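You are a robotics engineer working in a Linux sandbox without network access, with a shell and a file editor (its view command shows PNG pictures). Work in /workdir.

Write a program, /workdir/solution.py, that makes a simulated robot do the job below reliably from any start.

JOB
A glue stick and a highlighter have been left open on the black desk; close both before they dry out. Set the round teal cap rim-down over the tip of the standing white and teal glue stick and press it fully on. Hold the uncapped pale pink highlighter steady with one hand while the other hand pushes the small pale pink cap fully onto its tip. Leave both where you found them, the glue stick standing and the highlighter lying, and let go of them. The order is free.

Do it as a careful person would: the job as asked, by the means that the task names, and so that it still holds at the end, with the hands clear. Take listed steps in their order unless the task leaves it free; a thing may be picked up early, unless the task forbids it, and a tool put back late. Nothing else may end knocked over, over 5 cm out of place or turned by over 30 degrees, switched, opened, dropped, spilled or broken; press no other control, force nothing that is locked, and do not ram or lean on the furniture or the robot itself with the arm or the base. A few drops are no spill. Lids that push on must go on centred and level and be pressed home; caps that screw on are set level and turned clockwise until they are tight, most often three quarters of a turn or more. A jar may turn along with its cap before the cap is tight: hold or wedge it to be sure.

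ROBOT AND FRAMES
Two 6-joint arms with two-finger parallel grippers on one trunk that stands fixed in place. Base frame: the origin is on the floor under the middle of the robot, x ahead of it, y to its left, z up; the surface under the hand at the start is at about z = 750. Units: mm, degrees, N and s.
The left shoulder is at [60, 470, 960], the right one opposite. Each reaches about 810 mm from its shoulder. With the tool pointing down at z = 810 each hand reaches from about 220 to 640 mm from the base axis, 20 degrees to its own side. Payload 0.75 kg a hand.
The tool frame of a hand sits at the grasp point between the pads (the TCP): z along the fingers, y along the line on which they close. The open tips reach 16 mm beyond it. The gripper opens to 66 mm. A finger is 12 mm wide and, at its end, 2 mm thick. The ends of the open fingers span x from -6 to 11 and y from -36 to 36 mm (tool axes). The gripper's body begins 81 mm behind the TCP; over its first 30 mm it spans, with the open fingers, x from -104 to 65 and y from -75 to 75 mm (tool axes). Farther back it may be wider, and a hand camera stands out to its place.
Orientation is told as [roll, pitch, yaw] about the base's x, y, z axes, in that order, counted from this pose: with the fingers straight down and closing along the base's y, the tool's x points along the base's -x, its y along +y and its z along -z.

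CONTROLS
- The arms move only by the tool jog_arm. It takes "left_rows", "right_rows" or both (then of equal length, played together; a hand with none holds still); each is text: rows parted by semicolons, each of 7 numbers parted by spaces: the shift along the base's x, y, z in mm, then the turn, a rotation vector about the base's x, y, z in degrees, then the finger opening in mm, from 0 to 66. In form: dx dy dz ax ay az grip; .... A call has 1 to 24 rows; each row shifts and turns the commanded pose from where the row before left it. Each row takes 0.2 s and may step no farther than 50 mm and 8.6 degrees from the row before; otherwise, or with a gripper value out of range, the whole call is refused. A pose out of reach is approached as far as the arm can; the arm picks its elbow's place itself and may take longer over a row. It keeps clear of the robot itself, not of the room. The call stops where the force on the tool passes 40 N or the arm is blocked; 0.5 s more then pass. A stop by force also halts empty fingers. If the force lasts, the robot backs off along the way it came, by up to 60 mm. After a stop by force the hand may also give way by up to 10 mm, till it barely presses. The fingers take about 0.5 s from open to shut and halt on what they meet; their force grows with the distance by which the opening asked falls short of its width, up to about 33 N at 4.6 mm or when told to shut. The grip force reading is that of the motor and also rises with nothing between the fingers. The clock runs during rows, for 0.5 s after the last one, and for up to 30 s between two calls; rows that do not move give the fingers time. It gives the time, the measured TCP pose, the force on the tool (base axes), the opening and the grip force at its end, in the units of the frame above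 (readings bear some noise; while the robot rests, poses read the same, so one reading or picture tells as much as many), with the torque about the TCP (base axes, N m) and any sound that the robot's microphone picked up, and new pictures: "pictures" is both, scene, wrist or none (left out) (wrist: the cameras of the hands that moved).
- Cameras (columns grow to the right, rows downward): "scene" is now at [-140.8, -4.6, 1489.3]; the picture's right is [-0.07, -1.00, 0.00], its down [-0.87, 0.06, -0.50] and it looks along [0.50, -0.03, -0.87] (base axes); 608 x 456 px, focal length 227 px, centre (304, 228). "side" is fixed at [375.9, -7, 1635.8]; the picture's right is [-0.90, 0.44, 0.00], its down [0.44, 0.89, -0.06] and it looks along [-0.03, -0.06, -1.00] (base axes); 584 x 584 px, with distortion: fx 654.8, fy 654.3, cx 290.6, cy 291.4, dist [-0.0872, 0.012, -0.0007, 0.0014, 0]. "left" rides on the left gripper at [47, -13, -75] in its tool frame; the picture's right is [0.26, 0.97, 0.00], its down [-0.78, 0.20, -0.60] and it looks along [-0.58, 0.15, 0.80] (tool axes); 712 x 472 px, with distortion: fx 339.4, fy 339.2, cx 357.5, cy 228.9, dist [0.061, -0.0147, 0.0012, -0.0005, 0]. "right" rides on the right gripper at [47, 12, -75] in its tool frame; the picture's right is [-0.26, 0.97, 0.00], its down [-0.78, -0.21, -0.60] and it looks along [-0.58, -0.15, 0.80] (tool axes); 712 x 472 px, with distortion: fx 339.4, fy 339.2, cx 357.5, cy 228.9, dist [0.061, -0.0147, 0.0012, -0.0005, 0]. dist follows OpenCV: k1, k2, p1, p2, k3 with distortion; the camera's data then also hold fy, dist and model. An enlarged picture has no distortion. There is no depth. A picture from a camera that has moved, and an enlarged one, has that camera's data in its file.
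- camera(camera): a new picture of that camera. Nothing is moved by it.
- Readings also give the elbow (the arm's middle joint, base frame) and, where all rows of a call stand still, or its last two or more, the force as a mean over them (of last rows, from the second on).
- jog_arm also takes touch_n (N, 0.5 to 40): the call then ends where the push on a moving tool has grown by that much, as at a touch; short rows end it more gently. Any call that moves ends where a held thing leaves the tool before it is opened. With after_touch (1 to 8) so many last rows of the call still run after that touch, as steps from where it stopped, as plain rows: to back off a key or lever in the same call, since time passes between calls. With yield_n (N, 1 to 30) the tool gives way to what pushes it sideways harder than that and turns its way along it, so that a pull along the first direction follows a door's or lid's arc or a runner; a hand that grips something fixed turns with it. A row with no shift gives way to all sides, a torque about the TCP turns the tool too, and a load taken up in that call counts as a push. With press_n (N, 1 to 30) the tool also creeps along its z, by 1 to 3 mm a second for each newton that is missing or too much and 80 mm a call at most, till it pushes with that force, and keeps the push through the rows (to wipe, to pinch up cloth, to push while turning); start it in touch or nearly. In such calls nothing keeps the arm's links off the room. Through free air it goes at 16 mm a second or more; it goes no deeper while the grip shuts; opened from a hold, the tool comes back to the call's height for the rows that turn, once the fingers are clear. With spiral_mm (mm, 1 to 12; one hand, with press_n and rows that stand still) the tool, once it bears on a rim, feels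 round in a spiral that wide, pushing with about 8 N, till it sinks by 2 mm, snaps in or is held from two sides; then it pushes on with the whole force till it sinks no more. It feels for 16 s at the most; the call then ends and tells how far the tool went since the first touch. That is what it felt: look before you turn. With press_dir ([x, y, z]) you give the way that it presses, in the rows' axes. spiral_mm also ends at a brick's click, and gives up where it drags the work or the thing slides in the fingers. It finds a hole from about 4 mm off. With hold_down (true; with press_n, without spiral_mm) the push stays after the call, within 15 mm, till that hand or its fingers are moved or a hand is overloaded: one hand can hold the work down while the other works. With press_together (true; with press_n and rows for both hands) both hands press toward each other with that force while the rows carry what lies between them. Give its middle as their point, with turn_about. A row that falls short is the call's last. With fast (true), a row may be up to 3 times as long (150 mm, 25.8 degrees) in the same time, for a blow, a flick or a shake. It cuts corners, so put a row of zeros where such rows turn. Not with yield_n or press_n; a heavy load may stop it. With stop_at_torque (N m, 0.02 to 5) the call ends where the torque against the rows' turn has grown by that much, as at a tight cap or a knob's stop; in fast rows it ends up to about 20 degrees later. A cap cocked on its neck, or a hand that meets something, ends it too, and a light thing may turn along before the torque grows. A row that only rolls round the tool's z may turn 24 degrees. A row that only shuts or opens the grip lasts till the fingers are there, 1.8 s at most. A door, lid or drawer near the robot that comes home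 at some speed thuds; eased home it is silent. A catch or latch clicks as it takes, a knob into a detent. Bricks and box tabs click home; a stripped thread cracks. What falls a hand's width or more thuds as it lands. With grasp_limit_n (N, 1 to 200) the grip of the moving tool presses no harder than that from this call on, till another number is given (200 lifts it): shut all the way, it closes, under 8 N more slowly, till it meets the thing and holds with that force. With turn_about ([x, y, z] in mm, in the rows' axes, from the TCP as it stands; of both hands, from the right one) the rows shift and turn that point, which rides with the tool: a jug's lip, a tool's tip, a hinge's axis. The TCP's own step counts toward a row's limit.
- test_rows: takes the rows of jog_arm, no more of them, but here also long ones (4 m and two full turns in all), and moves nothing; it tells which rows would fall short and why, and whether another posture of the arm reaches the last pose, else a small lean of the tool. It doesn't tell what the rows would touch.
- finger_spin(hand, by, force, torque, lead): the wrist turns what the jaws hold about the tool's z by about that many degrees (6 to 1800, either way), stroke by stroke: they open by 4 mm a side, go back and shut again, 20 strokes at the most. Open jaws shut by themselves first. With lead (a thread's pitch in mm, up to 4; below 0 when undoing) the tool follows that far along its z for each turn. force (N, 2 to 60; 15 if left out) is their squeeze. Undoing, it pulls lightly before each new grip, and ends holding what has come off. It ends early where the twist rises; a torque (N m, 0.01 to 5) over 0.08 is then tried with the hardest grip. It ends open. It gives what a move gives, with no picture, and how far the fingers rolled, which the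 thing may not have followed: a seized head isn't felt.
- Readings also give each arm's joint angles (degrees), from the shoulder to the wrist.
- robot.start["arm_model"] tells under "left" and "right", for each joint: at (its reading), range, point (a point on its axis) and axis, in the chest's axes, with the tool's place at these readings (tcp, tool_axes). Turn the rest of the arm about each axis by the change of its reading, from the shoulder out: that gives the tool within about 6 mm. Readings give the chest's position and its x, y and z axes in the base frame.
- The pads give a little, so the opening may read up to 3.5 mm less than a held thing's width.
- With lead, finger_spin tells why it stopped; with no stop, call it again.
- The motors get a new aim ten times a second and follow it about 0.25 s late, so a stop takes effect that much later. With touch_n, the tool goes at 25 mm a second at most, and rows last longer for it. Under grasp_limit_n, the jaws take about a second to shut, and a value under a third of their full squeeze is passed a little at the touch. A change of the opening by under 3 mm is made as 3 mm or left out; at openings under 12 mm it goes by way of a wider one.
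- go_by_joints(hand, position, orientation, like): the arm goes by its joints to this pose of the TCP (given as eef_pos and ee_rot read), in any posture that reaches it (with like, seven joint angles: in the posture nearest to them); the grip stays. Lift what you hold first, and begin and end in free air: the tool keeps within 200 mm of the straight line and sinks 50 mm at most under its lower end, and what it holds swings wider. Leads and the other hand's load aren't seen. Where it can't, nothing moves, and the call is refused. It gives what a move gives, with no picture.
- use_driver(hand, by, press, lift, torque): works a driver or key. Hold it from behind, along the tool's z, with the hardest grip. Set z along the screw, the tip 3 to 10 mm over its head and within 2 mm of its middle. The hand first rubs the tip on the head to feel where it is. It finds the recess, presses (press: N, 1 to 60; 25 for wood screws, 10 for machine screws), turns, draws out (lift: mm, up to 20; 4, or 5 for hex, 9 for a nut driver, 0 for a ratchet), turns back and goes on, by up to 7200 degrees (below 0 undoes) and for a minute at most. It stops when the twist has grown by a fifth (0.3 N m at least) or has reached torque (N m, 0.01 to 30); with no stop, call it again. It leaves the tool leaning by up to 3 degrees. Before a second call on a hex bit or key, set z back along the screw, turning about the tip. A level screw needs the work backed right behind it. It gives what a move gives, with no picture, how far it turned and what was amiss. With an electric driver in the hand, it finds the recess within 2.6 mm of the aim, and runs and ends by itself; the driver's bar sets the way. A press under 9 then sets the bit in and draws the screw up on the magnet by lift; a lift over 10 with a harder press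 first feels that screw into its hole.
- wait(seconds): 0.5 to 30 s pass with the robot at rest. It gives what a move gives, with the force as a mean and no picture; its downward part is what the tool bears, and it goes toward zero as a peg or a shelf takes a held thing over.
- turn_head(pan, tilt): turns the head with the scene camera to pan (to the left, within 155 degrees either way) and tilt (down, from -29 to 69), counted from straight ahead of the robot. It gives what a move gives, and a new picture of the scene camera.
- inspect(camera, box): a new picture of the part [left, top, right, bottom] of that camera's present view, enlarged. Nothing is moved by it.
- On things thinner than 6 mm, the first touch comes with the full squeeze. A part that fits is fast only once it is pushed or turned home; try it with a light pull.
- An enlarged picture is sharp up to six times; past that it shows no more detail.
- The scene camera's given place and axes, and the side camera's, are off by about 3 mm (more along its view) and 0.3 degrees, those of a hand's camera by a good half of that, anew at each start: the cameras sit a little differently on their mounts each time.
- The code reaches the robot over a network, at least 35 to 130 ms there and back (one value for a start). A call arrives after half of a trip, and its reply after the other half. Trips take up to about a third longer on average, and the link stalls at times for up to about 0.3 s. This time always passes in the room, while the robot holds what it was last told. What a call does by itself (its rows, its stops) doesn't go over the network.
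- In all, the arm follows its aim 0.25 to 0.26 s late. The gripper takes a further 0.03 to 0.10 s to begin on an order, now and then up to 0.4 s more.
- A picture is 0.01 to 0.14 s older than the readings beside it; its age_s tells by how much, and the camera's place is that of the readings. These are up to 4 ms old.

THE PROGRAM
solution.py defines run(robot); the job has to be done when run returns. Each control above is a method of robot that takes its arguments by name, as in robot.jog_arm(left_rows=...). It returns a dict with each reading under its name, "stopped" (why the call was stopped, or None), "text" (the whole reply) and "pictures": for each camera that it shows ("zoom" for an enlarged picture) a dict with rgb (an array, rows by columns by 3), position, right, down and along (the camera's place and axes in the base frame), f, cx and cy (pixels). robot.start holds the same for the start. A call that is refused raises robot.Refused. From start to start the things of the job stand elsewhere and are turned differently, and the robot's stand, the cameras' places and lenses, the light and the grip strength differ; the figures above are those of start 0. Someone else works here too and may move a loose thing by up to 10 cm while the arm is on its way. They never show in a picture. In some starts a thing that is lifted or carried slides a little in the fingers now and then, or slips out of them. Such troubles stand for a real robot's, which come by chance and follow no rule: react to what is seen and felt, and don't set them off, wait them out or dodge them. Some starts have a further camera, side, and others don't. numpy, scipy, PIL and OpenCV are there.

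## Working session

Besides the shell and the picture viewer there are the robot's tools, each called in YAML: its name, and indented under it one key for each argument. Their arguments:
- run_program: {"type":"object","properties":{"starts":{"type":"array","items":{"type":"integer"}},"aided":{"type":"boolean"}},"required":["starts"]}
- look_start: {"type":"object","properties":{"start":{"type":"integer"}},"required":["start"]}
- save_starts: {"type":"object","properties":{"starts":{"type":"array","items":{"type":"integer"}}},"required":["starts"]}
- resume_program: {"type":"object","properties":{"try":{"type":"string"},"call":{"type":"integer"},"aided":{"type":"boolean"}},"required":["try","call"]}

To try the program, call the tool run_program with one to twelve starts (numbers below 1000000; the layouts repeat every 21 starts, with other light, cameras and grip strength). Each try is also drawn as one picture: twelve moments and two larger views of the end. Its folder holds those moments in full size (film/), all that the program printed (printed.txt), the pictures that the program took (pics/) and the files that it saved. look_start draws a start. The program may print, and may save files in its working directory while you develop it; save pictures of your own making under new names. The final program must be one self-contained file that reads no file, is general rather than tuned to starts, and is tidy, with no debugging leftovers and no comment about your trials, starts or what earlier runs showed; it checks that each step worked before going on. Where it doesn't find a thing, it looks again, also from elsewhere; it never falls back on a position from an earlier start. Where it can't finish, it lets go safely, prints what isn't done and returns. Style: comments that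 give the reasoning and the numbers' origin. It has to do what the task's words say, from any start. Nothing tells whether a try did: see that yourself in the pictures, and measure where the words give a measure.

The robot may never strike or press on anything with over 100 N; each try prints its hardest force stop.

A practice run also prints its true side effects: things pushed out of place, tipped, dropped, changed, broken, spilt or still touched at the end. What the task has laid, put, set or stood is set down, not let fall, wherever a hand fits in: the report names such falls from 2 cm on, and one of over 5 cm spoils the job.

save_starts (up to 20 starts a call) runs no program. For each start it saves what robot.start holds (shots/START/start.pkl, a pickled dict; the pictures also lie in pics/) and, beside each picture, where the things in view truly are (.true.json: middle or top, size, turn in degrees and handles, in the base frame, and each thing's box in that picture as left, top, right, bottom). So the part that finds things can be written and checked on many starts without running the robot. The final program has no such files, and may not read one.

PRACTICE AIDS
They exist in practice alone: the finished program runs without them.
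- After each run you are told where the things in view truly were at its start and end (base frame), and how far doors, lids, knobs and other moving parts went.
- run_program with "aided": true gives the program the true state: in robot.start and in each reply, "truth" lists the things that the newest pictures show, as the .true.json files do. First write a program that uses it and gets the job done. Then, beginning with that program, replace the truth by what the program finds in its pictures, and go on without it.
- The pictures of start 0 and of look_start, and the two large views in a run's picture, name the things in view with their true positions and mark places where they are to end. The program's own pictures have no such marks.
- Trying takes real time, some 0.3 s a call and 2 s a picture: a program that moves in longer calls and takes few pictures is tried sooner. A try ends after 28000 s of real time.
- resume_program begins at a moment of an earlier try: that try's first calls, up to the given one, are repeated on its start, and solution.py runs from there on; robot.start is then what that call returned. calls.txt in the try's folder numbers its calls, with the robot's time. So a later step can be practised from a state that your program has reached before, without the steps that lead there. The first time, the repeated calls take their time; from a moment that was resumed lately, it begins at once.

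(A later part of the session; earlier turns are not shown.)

```bash
cd /workdir && ls && wc -l src/*.py && cat src/10_geom.py src/20_vision.py
```

```text
__pycache__
build.sh
calib0.py
dev_base.py
dev_log.py
dev_run.py
devlib.py
exp.py
exp_pick.py
ls_truth.py
mont.py
my
pics
runs
shots
showfits.py
showlog.py
solution.py
src
start0
t1.py
t10.py
t11.py
t12.py
t13.py
t14.py
t15.py
t2.py
t3.py
t4.py
t5.py
t6.py
t7.py
t8.py
t9.py
vis_dev.py
   70 src/10_geom.py
  304 src/20_vision.py
  160 src/30_arm.py
  191 src/40_world.py
  132 src/50_plan.py
  129 src/60_moves.py
  233 src/70_job.py
 1219 total
import itertools

import cv2
import numpy as np
from scipy.ndimage import map_coordinates
from scipy.spatial import ConvexHull
from scipy.spatial.transform import Rotation

UP = np.array([0.0, 0.0, 1.0])
TOOL_DOWN = np.diag([-1.0, 1.0, -1.0])   # the tool's axes at roll, pitch, yaw = 0


# ---------------------------------------------------------------- poses (4 x 4, mm, degrees)

def rot(vector):
    return Rotation.from_rotvec(vector, degrees=True).as_matrix()


def rotvec(matrix):
    return Rotation.from_matrix(matrix).as_rotvec(degrees=True)


def pose(position=(0, 0, 0), axes=np.eye(3)):
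    T = np.eye(4)
    T[:3, :3], T[:3, 3] = axes, position
    return T


def inv(T):
    return pose(-T[:3, :3].T @ T[:3, 3], T[:3, :3].T)


def apply(T, points):
    return np.asarray(points, float) @ T[:3, :3].T + T[:3, 3]


def nudge(T, shift=(0, 0, 0), turn=(0, 0, 0), about=None):
    """T turned about a point (its own origin by default) and shifted, in the outer axes."""
    about = T[:3, 3] if about is None else about
    R = rot(turn)
    return pose(R @ (T[:3, 3] - about) + about + shift, R @ T[:3, :3])


def between(A, B):
    """The shift and the turn that take pose A to pose B."""
    return B[:3, 3] - A[:3, 3], rotvec(B[:3, :3] @ A[:3, :3].T)


def unit(v):
    return np.asarray(v, float) / np.linalg.norm(v)


def swing(a, b):
    """The least turn that takes direction a to direction b."""
    axis = np.cross(a, b)
    size = np.linalg.norm(axis)
    return axis / max(size, 1e-9) * np.degrees(np.arctan2(size, np.dot(a, b)))


def angle(a, b):
    return np.degrees(np.arctan2(np.linalg.norm(np.cross(a, b)), np.dot(a, b)))


def heading(v):
    return np.degrees(np.arctan2(v[1], v[0]))


def leaning(azimuth, tilt):
    """Tool axes with the fingers leaning from straight down toward an azimuth, closing level."""
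    return rot([0, 0, azimuth]) @ rot([0, -tilt, 0]) @ TOOL_DOWN


# ---------------------------------------------------------------- the shapes of the four things

def rod(width, z0, z1, bevel0=0.0, bevel1=0.0):
    """Corners of a bevelled cylinder along z."""
    a = np.linspace(0, 2 * np.pi, 72, endpoint=False)
    r = width / 2
    rings = [(r - bevel0, z0), (r, z0 + bevel0), (r, z1 - bevel1), (r - bevel1, z1)]
    return np.vstack([np.c_[k * np.cos(a), k * np.sin(a), np.full(len(a), z)] for k, z in rings])


def bar(wx, wy, z0, z1, radius):
    """Corners of a box along z with rounded edges."""
    ball = np.array([unit(v) for v in itertools.product(range(4), repeat=3) if max(v) == 3])
    corner = ball * radius + np.array([wx, wy, z1 - z0]) / 2 - radius
    return np.vstack([corner * s for s in itertools.product((-1, 1), repeat=3)]) + [0, 0, (z0 + z1) / 2]


def box(xs, ys, zs):
    return np.array(list(itertools.product(xs, ys, zs)), float)


class Shape:
    """Convex, coloured parts stacked along z."""

    def __init__(self, parts, is_round):
        self.parts, self.is_round = parts, is_round
        corners = np.vstack([v for _, v in parts])
        self.z0, self.z1 = corners[:, 2].min(), corners[:, 2].max()
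        self.radius = corners[:, 1].max()
        self.middle = np.array([0, 0, (self.z0 + self.z1) / 2])
        self.bounds = box((-self.radius, self.radius), (-self.radius, self.radius), (self.z0, self.z1))


# Sizes in mm, measured on the parts. Each has z toward its closed end or tip. The origin is a
# cap's rim, the glue stick's foot, and the highlighter's shoulder, where its cap comes to sit.
STICK_SHOULDER = 61.8
STICK_BODY = [("white", rod(25.15, 0, 15.8, 0.3, 0.3)), ("teal", rod(23.9, 15.8, 19.8)),
              ("white", rod(24.65, 19.8, 59.8)), ("teal", rod(24.3, 59.8, STICK_SHOULDER, 0, 0.6))]
STICK = Shape(STICK_BODY + [("teal", rod(19.0, STICK_SHOULDER, 76.4, 0, 0.6)),
                            ("white", rod(16.1, 76.4, 82.0, 0, 0.35))], True)
TEAL_CAP = Shape([("teal", rod(25.0, 0, 34.6, 0.1, 1.1))], True)
PEN_BODY = [("pink", bar(12, 12, -129, 0, 1.3))]
PEN = Shape(PEN_BODY + [("pink", rod(7.0, 0, 13.9, 0, 0.4)), ("pink", bar(2, 4, 13.9, 22, 0.3))], False)
PINK_CAP = Shape([("pink", bar(12, 12, 0, 35.7, 1.3))], False)
CLOSED_STICK = Shape(STICK_BODY + [("teal", rod(25.0, STICK_SHOULDER, STICK_SHOULDER + 34.6, 0.1, 1.1))], True)
CLOSED_PEN = Shape([("pink", bar(12, 12, -129, 35.7, 1.3))], False)


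# ---------------------------------------------------------------- fitting a shape to a picture

def ramp(x, low, high):
    return np.clip((x - low) / (high - low), 0, 1)


class View:
    """An enlarged picture (these have no distortion) and how teal, pink or white each pixel is."""

    def __init__(self, picture):
        self.rgb = picture["rgb"].astype(np.float32)
        self.size = np.array(self.rgb.shape[1::-1])
        self.f = picture["f"]
        self.centre = np.array([picture["cx"], picture["cy"]]) - 0.5
        self.T = camera_pose(picture)
        smooth = cv2.GaussianBlur(self.rgb, (0, 0), 0.8)
        r, g, b = smooth.transpose(2, 0, 1)
        self.light = smooth.min(2)
        self.dark = max(10.0, min(80.0, np.percentile(self.light, 30)))   # the desk's level
        teal = ramp((np.minimum(g, b) - r) / (np.maximum(g, b) + 15), 0.08, 0.2)
        # Beige has red over green too, but also green over blue; lit pink may burn out to white.
        pink = np.maximum(ramp(r - g - 0.6 * np.maximum(g - b, 0), 4 + 0.015 * r, 10 + 0.035 * r), ramp(r, 240, 250))
        white = ramp(self.light, 1.2 * self.dark + 8, 1.7 * self.dark + 20) * (1 - teal)
        self.colour = {"teal": teal, "pink": pink, "white": white}

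    def pixels(self, points):
        return points[..., :2] / points[..., 2:] * self.f + self.centre

    def ray(self, pixel):
        return unit(np.r_[(pixel - self.centre) / self.f, 1])


def camera_pose(picture):
    axes = np.array([picture["right"], picture["down"], picture["along"]]).T
    return pose(picture["position"], Rotation.from_matrix(axes).as_matrix())


def hidden(points, solids):
    """Which points (camera frame) lie in or behind one of these convex solids (lists of planes)."""
    out = np.zeros(len(points), bool)
    for planes in solids:
        rate = points @ planes[:, :3].T
        t = -planes[:, 3] / np.where(abs(rate) < 1e-9, 1e-9, rate)
        enter = np.where(rate < 0, t, 0).max(1)
        leave = np.where(rate >= 0, t, 1).min(1)
        out |= np.maximum(enter, 0) < np.minimum(leave, 1)
    return out


class Outline:
    """Points, `step` pixels apart, where a shape at pose C (camera frame) shows an edge."""

    def __init__(self, view, shape, C, solids, step):
        hulls = []
        for _, corners in shape.parts:
            # A long part may pass beside the lens: cut it off 20 mm in front of it.
            corners = corners.copy()
            short = np.clip(20 - apply(C, corners)[:, 2], 0, None)
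            corners[:, 2] += short / (C[2, 2] if abs(C[2, 2]) > 0.05 else 1)
            u = view.pixels(apply(C, corners))
            ring = cv2.convexHull(u.astype(np.float32), returnPoints=False)[:, 0]
            ring = np.r_[ring, ring[0]]
            edge = np.diff(u[ring], axis=0)
            length = np.linalg.norm(edge, axis=1) + 1e-9
            hulls.append((corners[ring], u[ring], np.c_[edge[:, 1], -edge[:, 0]] / length[:, None], length))

        def depth(k, at):
            _, u, normal, length = hulls[k]
            return ((u[:-1] * normal).sum(1) - at @ normal.T)[:, length > 1e-3].min(1)

        # Of stacked parts, the one nearer to the lens along the axis hides the other.
        eye = inv(C)[2, 3]
        away = [max(v[:, 2].min() - eye, eye - v[:, 2].max(), 0) for _, v in shape.parts]
        found = []
        for k, (colour, _) in enumerate(shape.parts):
            corners, _, normal, length = hulls[k]
            run = np.r_[0, np.cumsum(length)]
            t = np.arange(step / 2, min(run[-1], 20000), step)
            i = np.searchsorted(run, t) - 1
            z = apply(C, corners)[:, 2]
            w = (t - run[i]) / length[i]
            w = (w * z[i] / (w * z[i] + (1 - w) * z[i + 1]))[:, None]
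            X, n = corners[i] * (1 - w) + corners[i + 1] * w, normal[i]
            if shape.is_round and len(hulls) == 1 and 0 < unit(inv(C)[:3, 3] - [0, 0, shape.z1])[2] < 0.42:
                # Gloss pales an end face seen at under 25 degrees: use its near edge, not its far one.
                X[X[:, 2] > shape.z1 - 0.01, :2] *= -1
            at = view.pixels(apply(C, X))
            keep = ((at > -view.size / 3) & (at < view.size * 4 / 3)).all(1) & ~hidden(apply(C, X), solids)
            beyond = np.full(len(at), "", "U5")
            for j in sorted(set(range(len(hulls))) - {k}, key=lambda j: -away[j]):
                if away[j] < away[k]:
                    keep &= (depth(j, at) < -1.5) & (depth(j, at + 3 * n) < 0)
                else:
                    beyond[depth(j, at + 2 * n) > 0] = shape.parts[j][0]
            keep &= beyond != colour
            # Teal is the surest colour, so an edge between white and teal counts as the teal's.
            flip = beyond == "teal"
            found.append((X[keep], np.where(flip[:, None], -n, n)[keep], np.where(flip, "teal", colour)[keep]))
        self.points, self.normals, self.colours = (np.concatenate(v) for v in zip(*found))


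def find_edges(view, line, C, reach):
    """For each outline point the nearest good edge along its normal: pixel, in view, found."""
    n, rows = line.normals, np.arange(len(line.points))
    at = view.pixels(apply(C, line.points))
    s = np.arange(-reach - 7, reach + 8.0)
    across = np.c_[-n[:, 1], n[:, 0]][:, None, None] * np.array([-1.5, 0, 1.5])[:, None]
    grid = (at[:, None] + s[:, None] * n[:, None])[:, :, None] + across
    in_view = ((grid >= 0) & (grid <= view.size - 1)).all((1, 2, 3))

    def profile(image):
        return map_coordinates(image, [grid[..., 1], grid[..., 0]], order=1).mean(2)

    own = np.zeros(grid.shape[:2])
    for colour in set(line.colours):
        own += profile(view.colour[colour]) * (line.colours == colour)[:, None]
    # Gloss greys a part's very edge, so its colour only vouches for an edge; the slope places it.
    inner = np.max([np.roll(own, k, 1) for k in range(2, 7)], 0)
    outer = np.mean([np.roll(own, -k, 1) for k in range(2, 5)], 0)
    rgb = np.stack([profile(view.rgb[..., c]) for c in range(3)], -1)
    step = np.roll(rgb, 1, 1) - np.roll(rgb, -1, 1)
    slope = np.linalg.norm(step, axis=2)
    peak = (slope >= np.roll(slope, 1, 1)) & (slope >= np.roll(slope, -1, 1)) & (abs(s) <= reach)
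    score = peak * slope / (slope + 25) * inner * (1 - 0.75 * outer)
    best = np.maximum(np.argmax(score * np.exp(-0.5 * (s / (1.2 * reach)) ** 2), 1), 2)
    near = best[:, None] + np.arange(-2, 3)
    weight = (step[rows[:, None], near] * step[rows, best][:, None]).sum(-1)
    weight = np.clip(weight - 0.4 * weight[:, 2:3], 0, None)
    offset = (weight * s[near]).sum(1) / (weight.sum(1) + 1e-9)
    return at + offset[:, None] * n, in_view, in_view & (score[rows, best] > 0.1)


class Fit:
    """A shape's pose C in the camera frame, and the share of its `count` outline points found.

    `cov` is what the picture alone leaves open, and `rest` the step by which it would go on.
    """

    def __init__(self, C, share=0.0, count=0, cov=None, rest=None):
        self.C, self.share, self.count, self.cov, self.rest = C, share, count, cov, rest


def refine(view, shape, C, solids, guess, trust, reaches):
    """Robust least squares on the edges within these reaches (mm), held to a guess by `trust`."""
    for mm in reaches:
        distance = apply(C, shape.middle)[2]
        if distance < 25:
            return Fit(C)
        reach = int(np.clip(mm * view.f / distance, 3, 60))
        line = Outline(view, shape, C, solids, np.clip(view.f / distance * 0.6, 2, 5))
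        if len(line.points) < 12:
            return Fit(C)
        at, in_view, found = find_edges(view, line, C, reach)
        if found.sum() < 12:
            return Fit(C)
        X, n, at = line.points[found], line.normals[found], at[found]
        scale = max(0.7, reach / 3)
        for _ in range(5):
            P = apply(C, X)
            miss = ((view.pixels(P) - at) * n).sum(1)
            pull = np.c_[n, -(n * P[:, :2]).sum(1) / P[:, 2]] * view.f / P[:, 2:]
            J = np.c_[pull, np.radians(np.cross(P - C[:3, 3], pull))]
            # Neighbouring points share their errors, so each counts as twice the scale off.
            w = 1 / (1 + (miss / scale) ** 2) ** 2 / (2 * scale) ** 2
            known = J.T @ (J * w[:, None])
            d = -np.linalg.solve(known + trust, J.T @ (w * miss) + trust @ np.r_[between(guess, C)])
            C = nudge(C, d[:3], d[3:])
    cov = np.linalg.inv(known + 1e-4 * np.eye(6))
    rest = -cov @ J.T @ (w * miss) - d
    if shape.is_round:
        cov[3:, 3:] += 1e4 * np.outer(C[:3, 2], C[:3, 2])
    return Fit(C, (1 / (1 + (miss / 1.3) ** 2)).sum() / in_view.sum(), int(in_view.sum()), cov, rest)


def slide(view, shape, C, solids, reach, spins):
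    """The pose, shifted by up to `reach` pixels and spun in the picture, whose outline fits best."""
    middle = apply(C, shape.middle)
    gap = max(1.5, 1.5 * view.f / max(middle[2], 50))
    steps = np.arange(-reach, reach + 1, max(1, gap / 1.2, reach / 40))
    shifts = np.stack(np.meshgrid(steps, steps), -1).reshape(-1, 2)
    soft = {c: cv2.GaussianBlur(view.colour[c], (0, 0), gap / 1.5) for c, _ in shape.parts}
    best, best_pose = 0, C
    for spin in spins:
        B = nudge(C, turn=unit(middle) * spin, about=middle)
        line = Outline(view, shape, B, solids, max(3, 1.5 * gap))
        if not len(line.points):
            continue
        at = view.pixels(apply(B, line.points))
        total = np.zeros(len(shifts))
        for colour in set(line.colours):
            mine = line.colours == colour
            inner, outer = (map_coordinates(soft[colour], (at[mine] + k * gap * line.normals[mine]
                                                           + shifts[:, None]).T[::-1], order=0, cval=np.nan)
                            for k in (-1, 1))
            # A point without an edge costs, or a bar would slide along to bring more of it in view.
            total += np.nansum(inner - outer - 0.3, 0)
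        if total.max() > best:
            anchor = np.clip(at, 0, view.size).mean(0)
            turn = swing(view.ray(anchor), view.ray(anchor + shifts[np.argmax(total)]))
            best, best_pose = total.max(), pose(axes=rot(turn)) @ B
    return best_pose


def locate(view, shape, guess, spread, solids):
    """Fits a shape to a picture, from a guess at its pose whose covariance is `spread`."""
    trust = np.linalg.inv(4 * spread + np.eye(6))
    mm, degrees = (np.sqrt(np.linalg.eigvalsh(M)[-1]) for M in (spread[:3, :3], spread[3:5, 3:5]))
    fine = (1.5, 1, 0.6, 0.4, 0.4)
    fits = [refine(view, shape, guess, solids, guess, trust, fine)]
    if fits[0].share < 0.9:
        reach = min((3 * mm + 2) / max(apply(guess, shape.middle)[2], 50), 0.35) * view.f
        C = slide(view, shape, guess, solids, reach, min(degrees + 2, 6) * np.array([0, -1, 1, -2, 2]))
        fits.append(refine(view, shape, C, solids, guess, trust, (4, 4, 2.5) * int(mm > 2) + fine))
    best = max(fits, key=lambda fit: fit.share)
    if not shape.is_round and 0.3 < best.share < 0.95:
        # A square bar rolled a little either way has nearly the same outline: try both.
        for roll in (-10, 10):
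            fits.append(refine(view, shape, nudge(best.C, turn=best.C[:3, 2] * roll), solids, guess, trust, fine))
    return max(fits, key=lambda fit: fit.share)


def search(view, shape, poses, spots, solids):
    """The likeliest of these poses, moved to any of these spots: those with the shape's colours
    inside their outline and not outside it, where the dark desk should be."""
    def sample(image, at):
        return map_coordinates(image, at.T[::-1], order=0).T

    to_camera = inv(view.T)
    dark = 1 - ramp(view.rgb.max(2), 1.5 * view.dark + 15, 2.2 * view.dark + 30)
    likely = np.max([view.colour[colour] for colour, _ in shape.parts], 0) > 0.4
    if not shape.is_round:      # there is much pink paper about, but not with the desk close by
        likely &= cv2.blur(dark, (41, 41)) > 0.15
    middles = apply(to_camera, spots + apply(poses[0], shape.middle))
    spots = spots[sample(likely, view.pixels(middles)) & (middles[:, 2] > 50) & ~hidden(middles, solids)]
    scores = np.zeros((len(poses), len(spots)))
    tiles = spots // 150      # within such a tile a thing is seen from much the same side
    for tile in np.unique(tiles, axis=0):
        here = (tiles == tile).all(1)
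        for score, T in zip(scores, poses):
            C = to_camera @ nudge(T, spots[here].mean(0))
            gap = 3 * view.f / apply(C, shape.middle)[2]      # 3 mm, in pixels
            edge = Outline(view, shape, C, [], 2 * gap)
            at = view.pixels(apply(to_camera, spots[here, None] + apply(T, edge.points)))
            for colour in set(edge.colours):
                mine, image = edge.colours == colour, view.colour[colour]
                inner, outer = (at[:, mine] + k * gap * edge.normals[mine] for k in (-1, 1))
                fit = sample(image, inner) * (1 - sample(image, outer)) * (0.6 + 0.4 * sample(dark, outer))
                score[here] += fit.sum(1) / len(mine)
    best = []
    while len(best) < 3 and scores.max(initial=0) > 0.3:
        k, spot = np.unravel_index(scores.argmax(), scores.shape)
        best.append(nudge(poses[k], spots[spot]))
        scores[:, np.linalg.norm(spots - spots[spot], axis=1) < 20] = 0
    return best
```

```bash
cd /workdir && cat src/30_arm.py src/40_world.py
```

```text
# ---------------------------------------------------------------- one arm

JOINTS = [0, 1, 3, 4, 5, 6]      # the readings list a seventh joint that these arms lack
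ELBOW, WRIST_BEND = 2, 4
# How far each joint may truly stand from its reading, in degrees; the wrist is the loosest.
OFFSET_SPREAD = np.array([2.0, 1.5, 1.5, 4.0, 3.0, 4.0])
# Degrees by which a joint's aim must lead it before friction lets it follow (measured; taken a
# little short, so that a move falls short rather than overshoots).
PLAY = np.array([0.18, 1.1, 0.22, 0.12, 0.2, 0.08])
STIFFNESS = np.array([3.3, 3.3, 3.3, 0.9, 0.9, 0.6])      # N m a degree, from pressing on the desk


class Trouble(Exception):
    """Something is not as planned: the hands let go safely, and the step begins anew."""


def line(A, B, mm=30.0, degrees=6.0):
    """Poses after A along the straight way to B, at most so far apart."""
    shift, turn = between(A, B)
    n = int(max(1, np.ceil(np.linalg.norm(shift) / mm), np.ceil(np.linalg.norm(turn) / degrees)))
    return [nudge(A, shift * k / n, turn * k / n) for k in range(1, n + 1)]


def fingers(gap):
    """The corners of the two toed-in fingers in the tool's frame, measured in its pictures."""
    y = gap / 2
    one = np.vstack([box((-1, 7), (y, y + 2), (16,)), box((-6, 12), (y + 0.6, y + 6), (0,)),
                     box((-24, 30), (y + 6, y + 30), (-60,))])
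    return [one, one * [1, -1, 1]]


class Arm:
    """An arm's kinematics and moves. Its joints truly stand `offset` from what the motors read."""

    def __init__(self, robot, hand):
        self.robot, self.hand = robot, hand
        model, chest = robot.start["arm_model"][hand], np.array(robot.start["chest position"])
        self.rest, self.range, self.points, self.axes = (
            np.array(model[key], float)[JOINTS] for key in ("at", "range", "point", "axis"))
        self.points += chest
        self.shoulder = self.points[1]
        self.axes /= np.linalg.norm(self.axes, axis=1)[:, None]
        self.rest_pose = pose(model["tcp"] + chest, Rotation.from_matrix(np.transpose(model["tool_axes"])).as_matrix())
        self.offset, self.play = np.zeros(6), np.zeros(6)
        self.load, self.heard_snap = None, False
        self.read(robot.start)
        self.aim, self.opening = self.reading, 66.0
        self.sag = np.zeros(3), np.zeros(3)      # from where the tool rests to its aim, play apart
        self.lens = robot.start["pictures"][hand]
        self.mount = inv(self.reading) @ camera_pose(self.lens)

    def forward(self, q):
        """The tool's pose, and its shift and turn for each degree of each joint."""
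        T, axes, points = np.eye(4), [], []
        for R, axis, point in zip(rot(self.axes * (q - self.rest)[:, None]), self.axes, self.points):
            axes.append(T[:3, :3] @ axis)
            points.append(apply(T, point))
            T = T @ pose(point - R @ point, R)
        T = T @ self.rest_pose
        return T, np.c_[np.radians(np.cross(axes, T[:3, 3] - points)), axes].T

    def solve(self, T, q):
        """The joint angles near q that come closest to a pose, and by how much they miss it."""
        weight = np.repeat([1.0, 3.0], 3)
        for _ in range(25):
            at, J = self.forward(q)
            miss, J = np.r_[between(at, T)] * weight, J * weight[:, None]
            step = np.linalg.solve(J.T @ J + 0.01 * np.eye(6), J.T @ miss)
            if abs(step).max() < 1e-3:
                break
            q = q + step * min(1, 25 / abs(step).max())
            q[ELBOW] = max(q[ELBOW], 5)
        return q, np.linalg.norm(miss)

    def postures(self, T):
        """The joint angles that reach a pose, with the wrist bent either way."""
        way = heading(T[:3, 3] - self.shoulder) * self.axes[0, 2]
        q, miss = self.solve(T, np.array([way, 35, 85, 0, 50 if T[2, 2] < -0.5 else -50, 0]))
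        flipped = q * [1, 1, 1, 1, -1, 1] + [0, 0, 0, 180, 0, 180]
        return [(p + 180) % 360 - 180 for p in (q, flipped) if miss < 0.5]

    @property
    def T(self):
        """Where the tool truly is, as far as is known."""
        return self.forward(self.q + self.offset)[0]

    def read(self, reply):
        def get(name):
            return np.array(reply[f"{self.hand}_{name}"], float)

        axes = Rotation.from_euler("xyz", get("ee_rot"), degrees=True).as_matrix() @ TOOL_DOWN
        self.reading = pose(get("eef_pos"), axes)
        self.q = self.solve(self.reading, get("joint angles")[JOINTS])[0]
        self.force, self.gap, self.reply = get("contact_force"), float(get("finger_gap")), reply

    def check(self, reply):
        """Takes in the reply to a move, which must have run to its end with the load still held."""
        self.read(reply)
        self.heard_snap |= "snap" in str(reply.get("heard"))
        if reply["stopped"]:      # a stop takes the aim back to where the tool is
            self.aim, self.play = self.reading, np.zeros(6)
        if self.load and self.gap < self.load.shape.radius:
            lost, self.load = self.load, None
            lost.place, lost.holder = None, None
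            raise Trouble(f"the {lost.name} slipped out of the {self.hand} hand")
        if reply["stopped"]:
            raise Trouble(f"the {self.hand} arm was stopped: {reply['stopped']}")

    def jog(self, aims):
        """Plays rows through these aims."""
        aims = [T for A, B in zip([self.aim] + aims, aims) for T in line(A, B, 49, 8.4)]
        for k in range(0, len(aims), 24):
            rows = []
            for aim in aims[k:k + 24]:
                rows.append(" ".join(f"{v:.3f}" for v in np.r_[between(self.aim, aim) + (self.opening,)]))
                self.aim = aim
            self.check(self.robot.jog_arm(**{f"{self.hand}_rows": ";".join(rows)}))

    def follow(self, path, push=(0, 0, 0)):
        """Goes through true poses; each joint's aim leads by its play, and so as to push (N)."""
        q, play, aims = self.q, self.play, []
        for T in path:
            step = self.solve(T, q + self.offset)[0] - self.offset - q
            q, play = q + step, np.clip(play + 6 * step, -PLAY, PLAY)
            lead = np.degrees(push @ self.forward(q)[1][:3]) / 1000 / STIFFNESS
            aims.append(nudge(self.forward(q + play + lead)[0], *self.sag))
        self.jog(aims)
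        self.play = np.clip(play + q - self.q, -PLAY, PLAY)

    def go(self, T, within=3.0, mm=30.0, tries=4):
        """Moves straight through free air, and again till the tool is within so many mm."""
        for _ in range(tries):
            self.follow(line(self.T, T, mm))
            self.sag = between(self.forward(self.q + self.play)[0], self.aim)
            shift, turn = between(self.T, T)
            # Height is the coarsest of an arm's moves, and matters least.
            if np.linalg.norm(np.r_[shift * [1, 1, 0.5], turn * 0.5]) < within:
                break

    def swing_to(self, q):
        """Goes to these true joint angles by the joints: on a straight line the wrist might flip."""
        start, goal = self.q, q - self.offset
        # In one long swing the tool would dip farther than the robot allows.
        for q in np.linspace(start, goal, 2 + int(abs(goal - start).max() / 60))[1:]:
            aim = nudge(self.forward(q)[0], *self.sag)
            angles = Rotation.from_matrix(aim[:3, :3] @ TOOL_DOWN).as_euler("xyz", degrees=True)
            try:
                reply = self.robot.go_by_joints(hand=self.hand, position=aim[:3, 3].tolist(),
                                                orientation=angles.tolist(), like=np.insert(q, 2, 0).tolist())
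            except self.robot.Refused as why:
                raise Trouble(f"the {self.hand} arm cannot get there ({why})")
            self.aim, self.play = aim, np.clip(q - self.q, -PLAY, PLAY)
            self.check(reply)
        self.sag = between(self.forward(self.q + self.play)[0], self.aim)

    def grip(self, opening):
        self.opening = opening
        self.jog([self.aim])


# ---------------------------------------------------------------- where hands and things truly are

DESK = 750.0
PLATE = box((-100, 150), (-600, 600), (870, 890))      # the arms' own base plate, measured in pictures
SLIP = np.array([4, 0.3, 4, 1, 3, 1])      # between the pads a thing can only slide, and turn about y


def carry(arm_to_point):
    """What a shift and turn at one point come to at another point of the same body."""
    A = np.eye(6)
    A[:3, 3:] = np.radians(np.cross(np.eye(3), arm_to_point)).T
    return A


def both(R):
    return np.kron(np.eye(2), R)


class Thing:
    """A shape with its pose in the room, or, while a hand has it, in that hand's frame.

    `hold` is where along its axis it is gripped, and `seat` where a cap's rim comes to sit on it.
    """

    def __init__(self, name, shape, hold, seat=None):
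        self.name, self.shape, self.hold, self.seat = name, shape, hold, seat
        self.opening = 2 * shape.radius + 20
        self.slot, self.place, self.holder, self.taken = None, None, None, None

    @property
    def T(self):
        return self.holder.T @ self.place if self.holder else self.place


class World:
    """A Kalman filter on the arms' offsets, the head camera's error and the things' poses."""

    def __init__(self, robot):
        self.robot = robot
        self.arms = {hand: Arm(robot, hand) for hand in ("left", "right")}
        slots = [slice(k, k + 6) for k in range(0, 42, 6)]
        self.slot = dict(zip(("left", "right", "scene"), slots))
        # Caps are held well above their rims, the highlighter just behind its shoulder.
        self.stick, self.teal_cap = Thing("glue stick", STICK, 45, STICK_SHOULDER), Thing("teal cap", TEAL_CAP, 22)
        self.pen, self.pink_cap = Thing("highlighter", PEN, -20, 0), Thing("pink cap", PINK_CAP, 24)
        self.things = [self.stick, self.pen, self.teal_cap, self.pink_cap]
        for thing, slot in zip(self.things, slots[3:]):
            thing.slot = slot
        self.P = np.diag(np.r_[OFFSET_SPREAD, OFFSET_SPREAD, 3, 3, 3, 0.3, 0.3, 0.3, np.ones(24)] ** 2)
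        self.head_error, self.head_lens = np.zeros(6), robot.start["pictures"]["scene"]
        self.seen_at = {hand: arm.q for hand, arm in self.arms.items()}

    def put(self, thing, T, spread):
        """Starts anew on a thing's pose in the room."""
        thing.place, thing.holder = T, None
        self.P[thing.slot], self.P[:, thing.slot] = 0, 0
        self.loosen(thing, spread)

    def loosen(self, thing, spread):
        self.P[thing.slot, thing.slot] += np.diag(np.square(spread, dtype=float))

    def doubt_arm(self, arm):
        slot = self.slot[arm.hand]
        self.P[slot, slot] += np.diag(OFFSET_SPREAD ** 2)

    def change_frame(self, thing, holder):
        """Hands a thing over from the room to a hand, or back (holder None)."""
        arm, T = holder or thing.holder, thing.T
        self.drift(arm)
        F = np.eye(42)
        F[thing.slot] = self.thing_rows(thing)
        if holder:
            F[thing.slot] = both(arm.T[:3, :3].T) @ (F[thing.slot] - self.camera_rows(arm.hand, T[:3, 3]))
        self.P = F @ self.P @ F.T
        thing.place, thing.holder = inv(arm.T) @ T if holder else T, holder
        arm.load = thing if holder else None

    def drift(self, arm):
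        """Posture and slack change the offsets a little with every move."""
        moved = abs(arm.q - self.seen_at[arm.hand])
        spread = OFFSET_SPREAD * min(moved.max() / 120, 0.8) + np.minimum(0.3 * moved, 0.08) + 0.02
        slot = self.slot[arm.hand]
        self.P[slot, slot] += np.diag(spread ** 2)
        self.seen_at[arm.hand] = arm.q

    def camera(self, name):
        if name == "scene":
            return nudge(camera_pose(self.head_lens), self.head_error[:3], self.head_error[3:])
        return self.arms[name].T @ self.arms[name].mount

    def camera_rows(self, name, point):
        """How the filter's errors move a point that rides with a camera."""
        rows = np.zeros((6, 42))
        if name == "scene":
            T, J = self.camera(name), np.eye(6)
        else:
            T, J = self.arms[name].forward(self.arms[name].q + self.arms[name].offset)
        rows[:, self.slot[name]] = carry(point - T[:3, 3]) @ J
        return rows

    def thing_rows(self, thing):
        """How the filter's errors move a thing."""
        rows = self.camera_rows(thing.holder.hand, thing.T[:3, 3]) if thing.holder else np.zeros((6, 42))
        rows[:, thing.slot] = both(thing.holder.T[:3, :3]) if thing.holder else np.eye(6)
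        return rows

    def update(self, H, miss, noise, gate=np.inf):
        """Takes in a measurement, unless it lies more than `gate` standard deviations off."""
        S = H @ self.P @ H.T + noise
        if miss @ np.linalg.solve(S, miss) > gate ** 2:
            return False
        gain = self.P @ H.T @ np.linalg.inv(S)
        self.P -= gain @ S @ gain.T
        self.P = (self.P + self.P.T) / 2
        x = gain @ miss
        self.head_error += x[self.slot["scene"]]
        for hand, arm in self.arms.items():
            arm.offset = arm.offset + x[self.slot[hand]]
        for thing in self.things:
            if thing.place is not None:
                thing.place = nudge(thing.place, *x[thing.slot].reshape(2, 3))
        return True

    def doubt(self, name, thing):
        """How uncertain a thing's middle and its turn are as seen from a camera: mm, degrees."""
        middle = apply(thing.T, thing.shape.middle)
        H = carry(middle - thing.T[:3, 3]) @ self.thing_rows(thing) - self.camera_rows(name, middle)
        S = H @ self.P @ H.T
        across = np.eye(3) - np.outer(thing.T[:3, 2], thing.T[:3, 2]) * thing.shape.is_round
        return np.sqrt([np.linalg.eigvalsh(M)[-1] for M in (S[:3, :3], across @ S[3:, 3:] @ across)])

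    def picture(self, name, points, margin):
        """An enlarged picture of these points of the room, with a margin in mm."""
        lens = self.head_lens if name == "scene" else self.arms[name].lens
        size = np.array(lens["rgb"].shape[1::-1])
        p = apply(inv(self.camera(name)), points)
        depth = np.maximum(p[:, 2:], 30)
        u = np.clip(p[:, :2] / depth, -1.3, 1.3)
        u *= 1 + lens.get("dist", [0])[0] * (u ** 2).sum(1, keepdims=True)
        u, room = u * lens["f"] + [lens["cx"], lens["cy"]], margin / depth * lens["f"]
        low, high = np.clip((u - room).min(0), 0, size), np.clip((u + room).max(0), 0, size)
        half = size * np.clip(((high - low) / size).max(), 1 / 6, 1) / 2     # sharp up to six times
        middle = np.clip((low + high) / 2, half, size - half)
        corners = [int(v) for v in np.r_[middle - half, middle + half]]
        view = View(self.robot.inspect(camera=name, box=corners)["pictures"]["zoom"])
        if name != "scene":      # the arm may have crept since its last reading
            arm = self.arms[name]
            arm.q = arm.solve(view.T @ inv(arm.mount), arm.q)[0]
        return view

    def solids(self, name, thing):
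        """What may hide a thing from a camera: the fingers, the other things, the base plate."""
        to_camera = inv(self.camera(name))
        bodies = [apply(arm.T, finger) for arm in self.arms.values() for finger in fingers(arm.gap + 1)]
        bodies += [apply(other.T, corners) for other in self.things if other is not thing and other.place is not None
                   for _, corners in other.shape.parts]
        return [ConvexHull(apply(to_camera, corners)).equations for corners in bodies + [PLATE]]

    def measure(self, name, view, thing, least, gate=6.0):
        """Looks for a thing in a picture about where it is expected, and takes in what is found."""
        camera = self.camera(name)
        guess = inv(camera) @ thing.T
        H = both(camera[:3, :3].T) @ (self.thing_rows(thing) - self.camera_rows(name, thing.T[:3, 3]))
        fit = locate(view, thing.shape, guess, H @ self.P @ H.T, self.solids(name, thing))
        if fit.share < least or fit.count < 25:
            return False
        miss = np.r_[between(guess, fit.C)]
        # Beyond the fit's own scatter: 0.4 % of the distance from the shapes' sizes, and a part
        # of the miss, since the filter takes turns to be small.
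        extra = np.repeat([0.1, 0.3] + 0.04 * np.linalg.norm(miss.reshape(2, 3), axis=1), 3)
        noise = fit.cov + np.diag(extra ** 2)
        noise[:3, :3] += np.outer(fit.C[:3, 3], fit.C[:3, 3]) * 0.004 ** 2
        if self.update(H, miss + fit.rest, noise, gate):
            return True
        if thing.holder is None:
            return False
        self.loosen(thing, SLIP)
        return self.update(H, miss + fit.rest, noise, gate)

    def look(self, name, things, points=None, least=0.6):
        """One picture of some things (or of given points on them); returns those that were found."""
        latest = max((arm.reply for arm in self.arms.values()), key=lambda reply: reply["clock"])
        for arm in self.arms.values():
            arm.read(latest)
            self.drift(arm)
        if points is None:
            points = np.vstack([apply(thing.T, thing.shape.bounds) for thing in things])
        view = self.picture(name, points, 5 + 2.5 * max(self.doubt(name, thing)[0] for thing in things))
        return [thing for thing in things if self.measure(name, view, thing, least)]
```

```bash
cd /workdir && cat src/50_plan.py src/60_moves.py
```

```text
# ---------------------------------------------------------------- choosing grasps and ways

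# The hand behind its fingers, measured in pictures of it: rail, two camera mounts and wrist.
HAND = [box((-24, 24), (-75, 75), (-112, -74)), box((20, 68), (-28, 28), (-112, -66)),
        box((-108, -20), (-25, 25), (-142, -90)), box((-35, 35), (-35, 35), (-235, -112))]
SAFE = 35.0      # mm of room before a hand has seen its work: 5 degrees on the joints come to that
NO_PLAN = np.inf, None


def skin(shape, T):
    """Points, some 6 mm apart, on the sides of a thing at pose T."""
    a = np.arange(16) * np.pi / 8
    ring = np.c_[np.cos(a), np.sin(a), 0 * a]
    ring *= shape.radius / (1 if shape.is_round else abs(ring).max(1, keepdims=True))
    return apply(T, np.vstack([ring + UP * z for z in np.linspace(shape.z0, shape.z1, int(shape.z1 - shape.z0) // 6)]))


def backed(T, mm):
    return nudge(T, -mm * T[:3, 2])


class Bulk:
    """The convex pieces of a hand with its fingers so far apart, and of what it holds."""

    def __init__(self, gap, shape=None, place=None):
        pieces = HAND + fingers(gap) + ([apply(place, shape.bounds)] if shape else [])
        self.corners, self.pieces = np.vstack(pieces), pieces
        self.planes = [ConvexHull(piece).equations for piece in pieces]

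    def room(self, T, others, working=True):
        """The least distance to these points, the plate and the desk, which fingers at work may touch."""
        corners = apply(T, self.corners[:8 * len(HAND)] if working else self.corners)
        least = (corners[:, 2] - np.where(corners[:, 0] < PLATE[-1, 0] + SAFE, PLATE[-1, 2], DESK)).min()
        p = apply(inv(T), others)
        return min((p @ e[:, :3].T + e[:, 3]).max(1).min(initial=least) for e in self.planes)

    def skin(self, T):
        return apply(T, np.vstack([piece[np.array(np.triu_indices(len(piece)))].mean(0) for piece in self.pieces]))


def strain(arm, q):
    """How ill a posture suits fine work. Friction swamps a stretched arm; a straight wrist whirls."""
    if (q < arm.range[:, 0] + 2 * OFFSET_SPREAD).any() or (q > arm.range[:, 1] - 2 * OFFSET_SPREAD).any():
        return np.inf
    stretched, straight = max(0, 65 - q[ELBOW]) / 10, max(0, 25 - abs(q[WRIST_BEND])) / 8
    return stretched ** 2 + straight ** 2 + (q[3] / 70) ** 2 + (q[5] / 150) ** 2


def rate(arm, first, last, bulk, others):
    """The cost of working straight from one pose to another, and the posture to begin in."""
    room = min(bulk.room(T, others) for T in line(first, last, 20))
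    best = NO_PLAN
    for q in arm.postures(last) if room > 6 else []:
        begin, miss = arm.solve(first, q)
        cost = strain(arm, q) + strain(arm, begin) / 3 + abs(q - begin).max() / 40 + (max(0, 30 - room) / 8) ** 2
        if miss < 0.5 and cost < best[0]:
            best = cost, begin
    return best


def cheapest(plans, what):
    """Of (cost, ...) tuples the one that costs least, without its cost."""
    best = min(plans, key=lambda plan: plan[0], default=NO_PLAN)
    if best[0] == np.inf:
        raise Trouble(f"there is no safe way to {what}")
    return best[1:]


def spins(shape):
    """The turns about its axis after which a thing looks the same."""
    return [pose(axes=rot(UP * k)) for k in range(0, 360, 15 if shape.is_round else 90)]


def standing(shape, headings=range(0, 90, 15)):
    return [pose(UP * (DESK - shape.z0), rot(UP * k)) for k in ([0] if shape.is_round else headings)]


def lying(shape, headings):
    axes = [rot(UP * k) @ rot([0, 90, 0]) for k in headings]
    return [pose(UP * (DESK + shape.radius) - R @ shape.middle, R) for R in axes]


def grasp(thing, T, spin, lean):
    """The tool's pose in the frame of a thing at T, `lean` degrees off its axis, clear of the desk.

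    The camera is on the side of the rim or the tail, where it will see the cap go on.
    """
    R = leaning(0, lean)
    G = spin @ pose(UP * thing.hold - R @ [3, 0, 5], R)      # the pads' middle, 11 mm from the tips
    steep = -(T @ G)[2, 2]
    short = DESK + 2 - apply(T @ G, np.vstack(fingers(thing.opening)))[:, 2].min()
    return backed(G, max(short, 0) / steep) if steep > 0.55 and short < 8 * steep else None


def best_pick(arm, thing, T, lean, others):
    """The best grasp with this lean on a thing at T: cost, grasp, first posture, how far back that is."""
    bulk, best = Bulk(thing.opening), (np.inf, None, None, None)
    for G in (grasp(thing, T, spin, lean) for spin in spins(thing.shape)):
        if G is not None:
            far = next((mm for mm in (100, 130, 160) if bulk.room(backed(T @ G, mm), others) > SAFE), 190)
            cost, q = rate(arm, backed(T @ G, far), T @ G, bulk, others)
            if cost < best[0]:
                best = cost, G, q, far
    return best


def over(base, seat, place, height, back=0.0):
    """The tool's pose that has a cap's rim so high over its seat, and so far back from it."""
    T = base @ nudge(seat, UP * height) @ inv(place)
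    return nudge(T, -back * unit(T[:3, 2] * [1, 1, 0]))


def best_mate(arm, cap, place, base, T, others, seats=None):
    """Of the ways to bring a cap onto a base at pose T the best: cost, first posture, seat."""
    bulk, tip = Bulk(cap.opening, cap.shape, place), base.shape.z1 - base.seat
    seats = [nudge(spin, UP * base.seat) for spin in seats or spins(cap.shape)]
    return min(((*rate(arm, over(T, seat, place, tip + 25, 75), over(T, seat, place, 0), bulk, others), seat)
                for seat in seats), key=lambda option: option[0])


def best_set_down(arm, thing, place, targets, others):
    """Of these (cost, pose) targets the best to set a thing down at: cost, first posture, pose."""
    bulk, best = Bulk(thing.opening, thing.shape, place), (np.inf, None, None)
    for extra, T in targets:
        goal = T @ inv(place)
        if abs(goal[2, 1]) < 0.3:      # else one finger would meet the desk first
            cost, q = rate(arm, nudge(goal, 40 * UP), goal, bulk, others)
            if cost + extra < best[0]:
                best = cost + extra, q, T
    return best


# ---------------------------------------------------------------- finding, taking and setting down

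AREA = box((190, 700), (-330, 260), (DESK,))      # the part of the desk that either hand can reach


class Hands(World):
    """The moves that the job is made of."""

    def others(self, *leave_out, arm=None):
        """Points on what a hand must keep clear of: the things, and the hand that is not `arm`."""
        points = [skin(thing.shape, thing.T) for thing in self.things
                  if thing.place is not None and thing not in leave_out]
        points += [Bulk(other.gap).skin(other.T) for other in self.arms.values() if arm not in (None, other)]
        return np.vstack(points + [np.zeros((0, 3))])

    def travel(self, arm, q):
        """Goes to a posture by the joints, no higher than it takes to clear everything."""
        bulk = Bulk(arm.gap, arm.load.shape, arm.load.place) if arm.load else Bulk(arm.gap)
        others = self.others(arm.load, arm=arm)
        ends = [(arm.forward(p)[0], p) for p in (arm.q + arm.offset, q)]
        for height in np.arange(DESK + 30, DESK + 350, 20):
            a, b = (arm.solve(nudge(T, UP * max(0, height - T[2, 3])), p)[0] for T, p in ends)
            if min(bulk.room(arm.forward(p)[0], others, working=False) for p in np.linspace(a, b, 25)) > SAFE:
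                break
        if abs(a - ends[0][1]).max() > 0.5:
            arm.go(arm.forward(a)[0], 15, 15, tries=2)
        arm.swing_to(b)

    def park(self, arm):
        """Takes a hand up and aside, out of the head camera's view of the desk."""
        side = np.sign(arm.shoulder[1])
        T = pose([300, 330 * side, 1000], leaning(-30 * side, 10))
        if np.linalg.norm(np.r_[between(arm.T, T)]) > 50:
            self.travel(arm, min(arm.postures(T), key=lambda q: strain(arm, q)))

    def find(self, camera, view, thing, poses):
        """Searches a wide picture for a thing, and checks what looks like it in an enlarged one."""
        low, high = AREA.min(0), AREA.max(0)
        spots = box(np.arange(low[0], high[0], 3), np.arange(low[1], high[1], 3), (0,))
        for T in search(view, thing.shape, poses, spots, self.solids(camera, thing)):
            self.put(thing, T, [4, 4, 0.3, 0.1, 0.1, 10])
            if self.look(camera, [thing], least=0.7):
                return True
        thing.place = None
        return False

    def sight(self, arm, thing, anew=False):
        """Finds a thing with a hand's camera. After a long way the arm may be farther off than thought."""
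        for _ in range(2):
            if thing in self.look(arm.hand, [arm.load, thing] if arm.load else [thing]):
                return
            if anew:
                self.doubt_arm(arm)
        raise Trouble(f"the {thing.name} is not where it was")

    def pick(self, arm, thing, G, q, far):
        """Comes in along the fingers' line, looking at every half of the way, and takes hold."""
        arm.grip(thing.opening)
        self.travel(arm, q)
        for back in np.geomspace(far, 28, 3 + (far > 130)):
            arm.go(backed(thing.T @ G, back), 5 if back == far else 1.5)
            self.sight(arm, thing, back == far)
        for _ in range(2):
            arm.go(thing.T @ G, 1.2, 6, tries=3)
            self.look(arm.hand, [thing])
            if np.linalg.norm(between(arm.T, thing.T @ G)[0]) < 2.5:
                break
        arm.grip(0)
        if not -4.5 < arm.gap - 2 * thing.shape.radius < 1:      # the pads give by up to 3.5 mm
            raise Trouble(f"the {arm.hand} hand missed the {thing.name}")
        thing.taken = thing.T, arm.offset
        self.change_frame(thing, arm)
        self.loosen(thing, [0.5, 2, 0.7, 2, 1, 2])      # closing fingers centre and square it
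        self.look(arm.hand, [thing])

    def lower(self, arm, T):
        """Brings the load to pose T on the desk, whose height shows when the hand stops following."""
        self.loosen(arm.load, SLIP / 5)
        self.look(arm.hand, [arm.load])
        goal = T @ inv(arm.load.place)
        arm.go(nudge(goal, 20 * UP), 2, 15)
        for height in range(15, -30, -5):
            before = arm.T[2, 3]
            arm.follow([nudge(goal, height * UP)])
            # Friction alone holds a hand up to 7 mm over its aim.
            if arm.T[2, 3] > max(goal[2, 3] + height + 8, before - 2):
                break
        arm.follow([nudge(goal, (arm.T[2, 3] - goal[2, 3] - 3) * UP)])

    def let_go(self, arm):
        """Opens the fingers and draws them back the way they point."""
        thing = arm.load
        self.change_frame(thing, None)
        arm.grip(thing.opening)
        arm.go(backed(arm.T, 50), mm=10, tries=1)

    def set_down(self, arm, targets, offset=None):
        """Sets the load down at the best target. `offset` is the arm's, if it has been there before."""
        thing = arm.load
        q, T = cheapest([best_set_down(arm, thing, thing.place, targets, self.others(thing))],
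                        f"set the {thing.name} down")
        self.travel(arm, q)
        if offset is not None:
            arm.offset = offset
        self.lower(arm, T)
        self.let_go(arm)

    def put_back(self, arm):
        """Sets the load down where it was taken from, or just beside that if there is no room."""
        T, offset = arm.load.taken
        shifts = box(*[(-20, -10, 0, 10, 20)] * 2, (0,))
        self.set_down(arm, [(np.linalg.norm(shift) / 3, nudge(T, shift)) for shift in shifts], offset)

    def best_move(self, thing, targets):
        """The best way to move a thing to one of these (cost, pose) targets: cost, and what `move` takes."""
        targets = [(extra, T @ spin) for extra, T in targets for spin in spins(thing.shape)]
        others, best = self.others(thing), (np.inf,)
        for arm, lean in itertools.product(self.arms.values(), range(30, 151, 15)):
            cost, *way = best_pick(arm, thing, thing.T, lean, others)
            if cost < best[0]:
                cost += best_set_down(arm, thing, inv(way[0]), targets, others)[0]
                best = min(best, (cost, arm, thing, way, targets), key=lambda plan: plan[0])
        return best

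    def move(self, arm, thing, way, targets):
        self.pick(arm, thing, *way)
        self.set_down(arm, targets)
```

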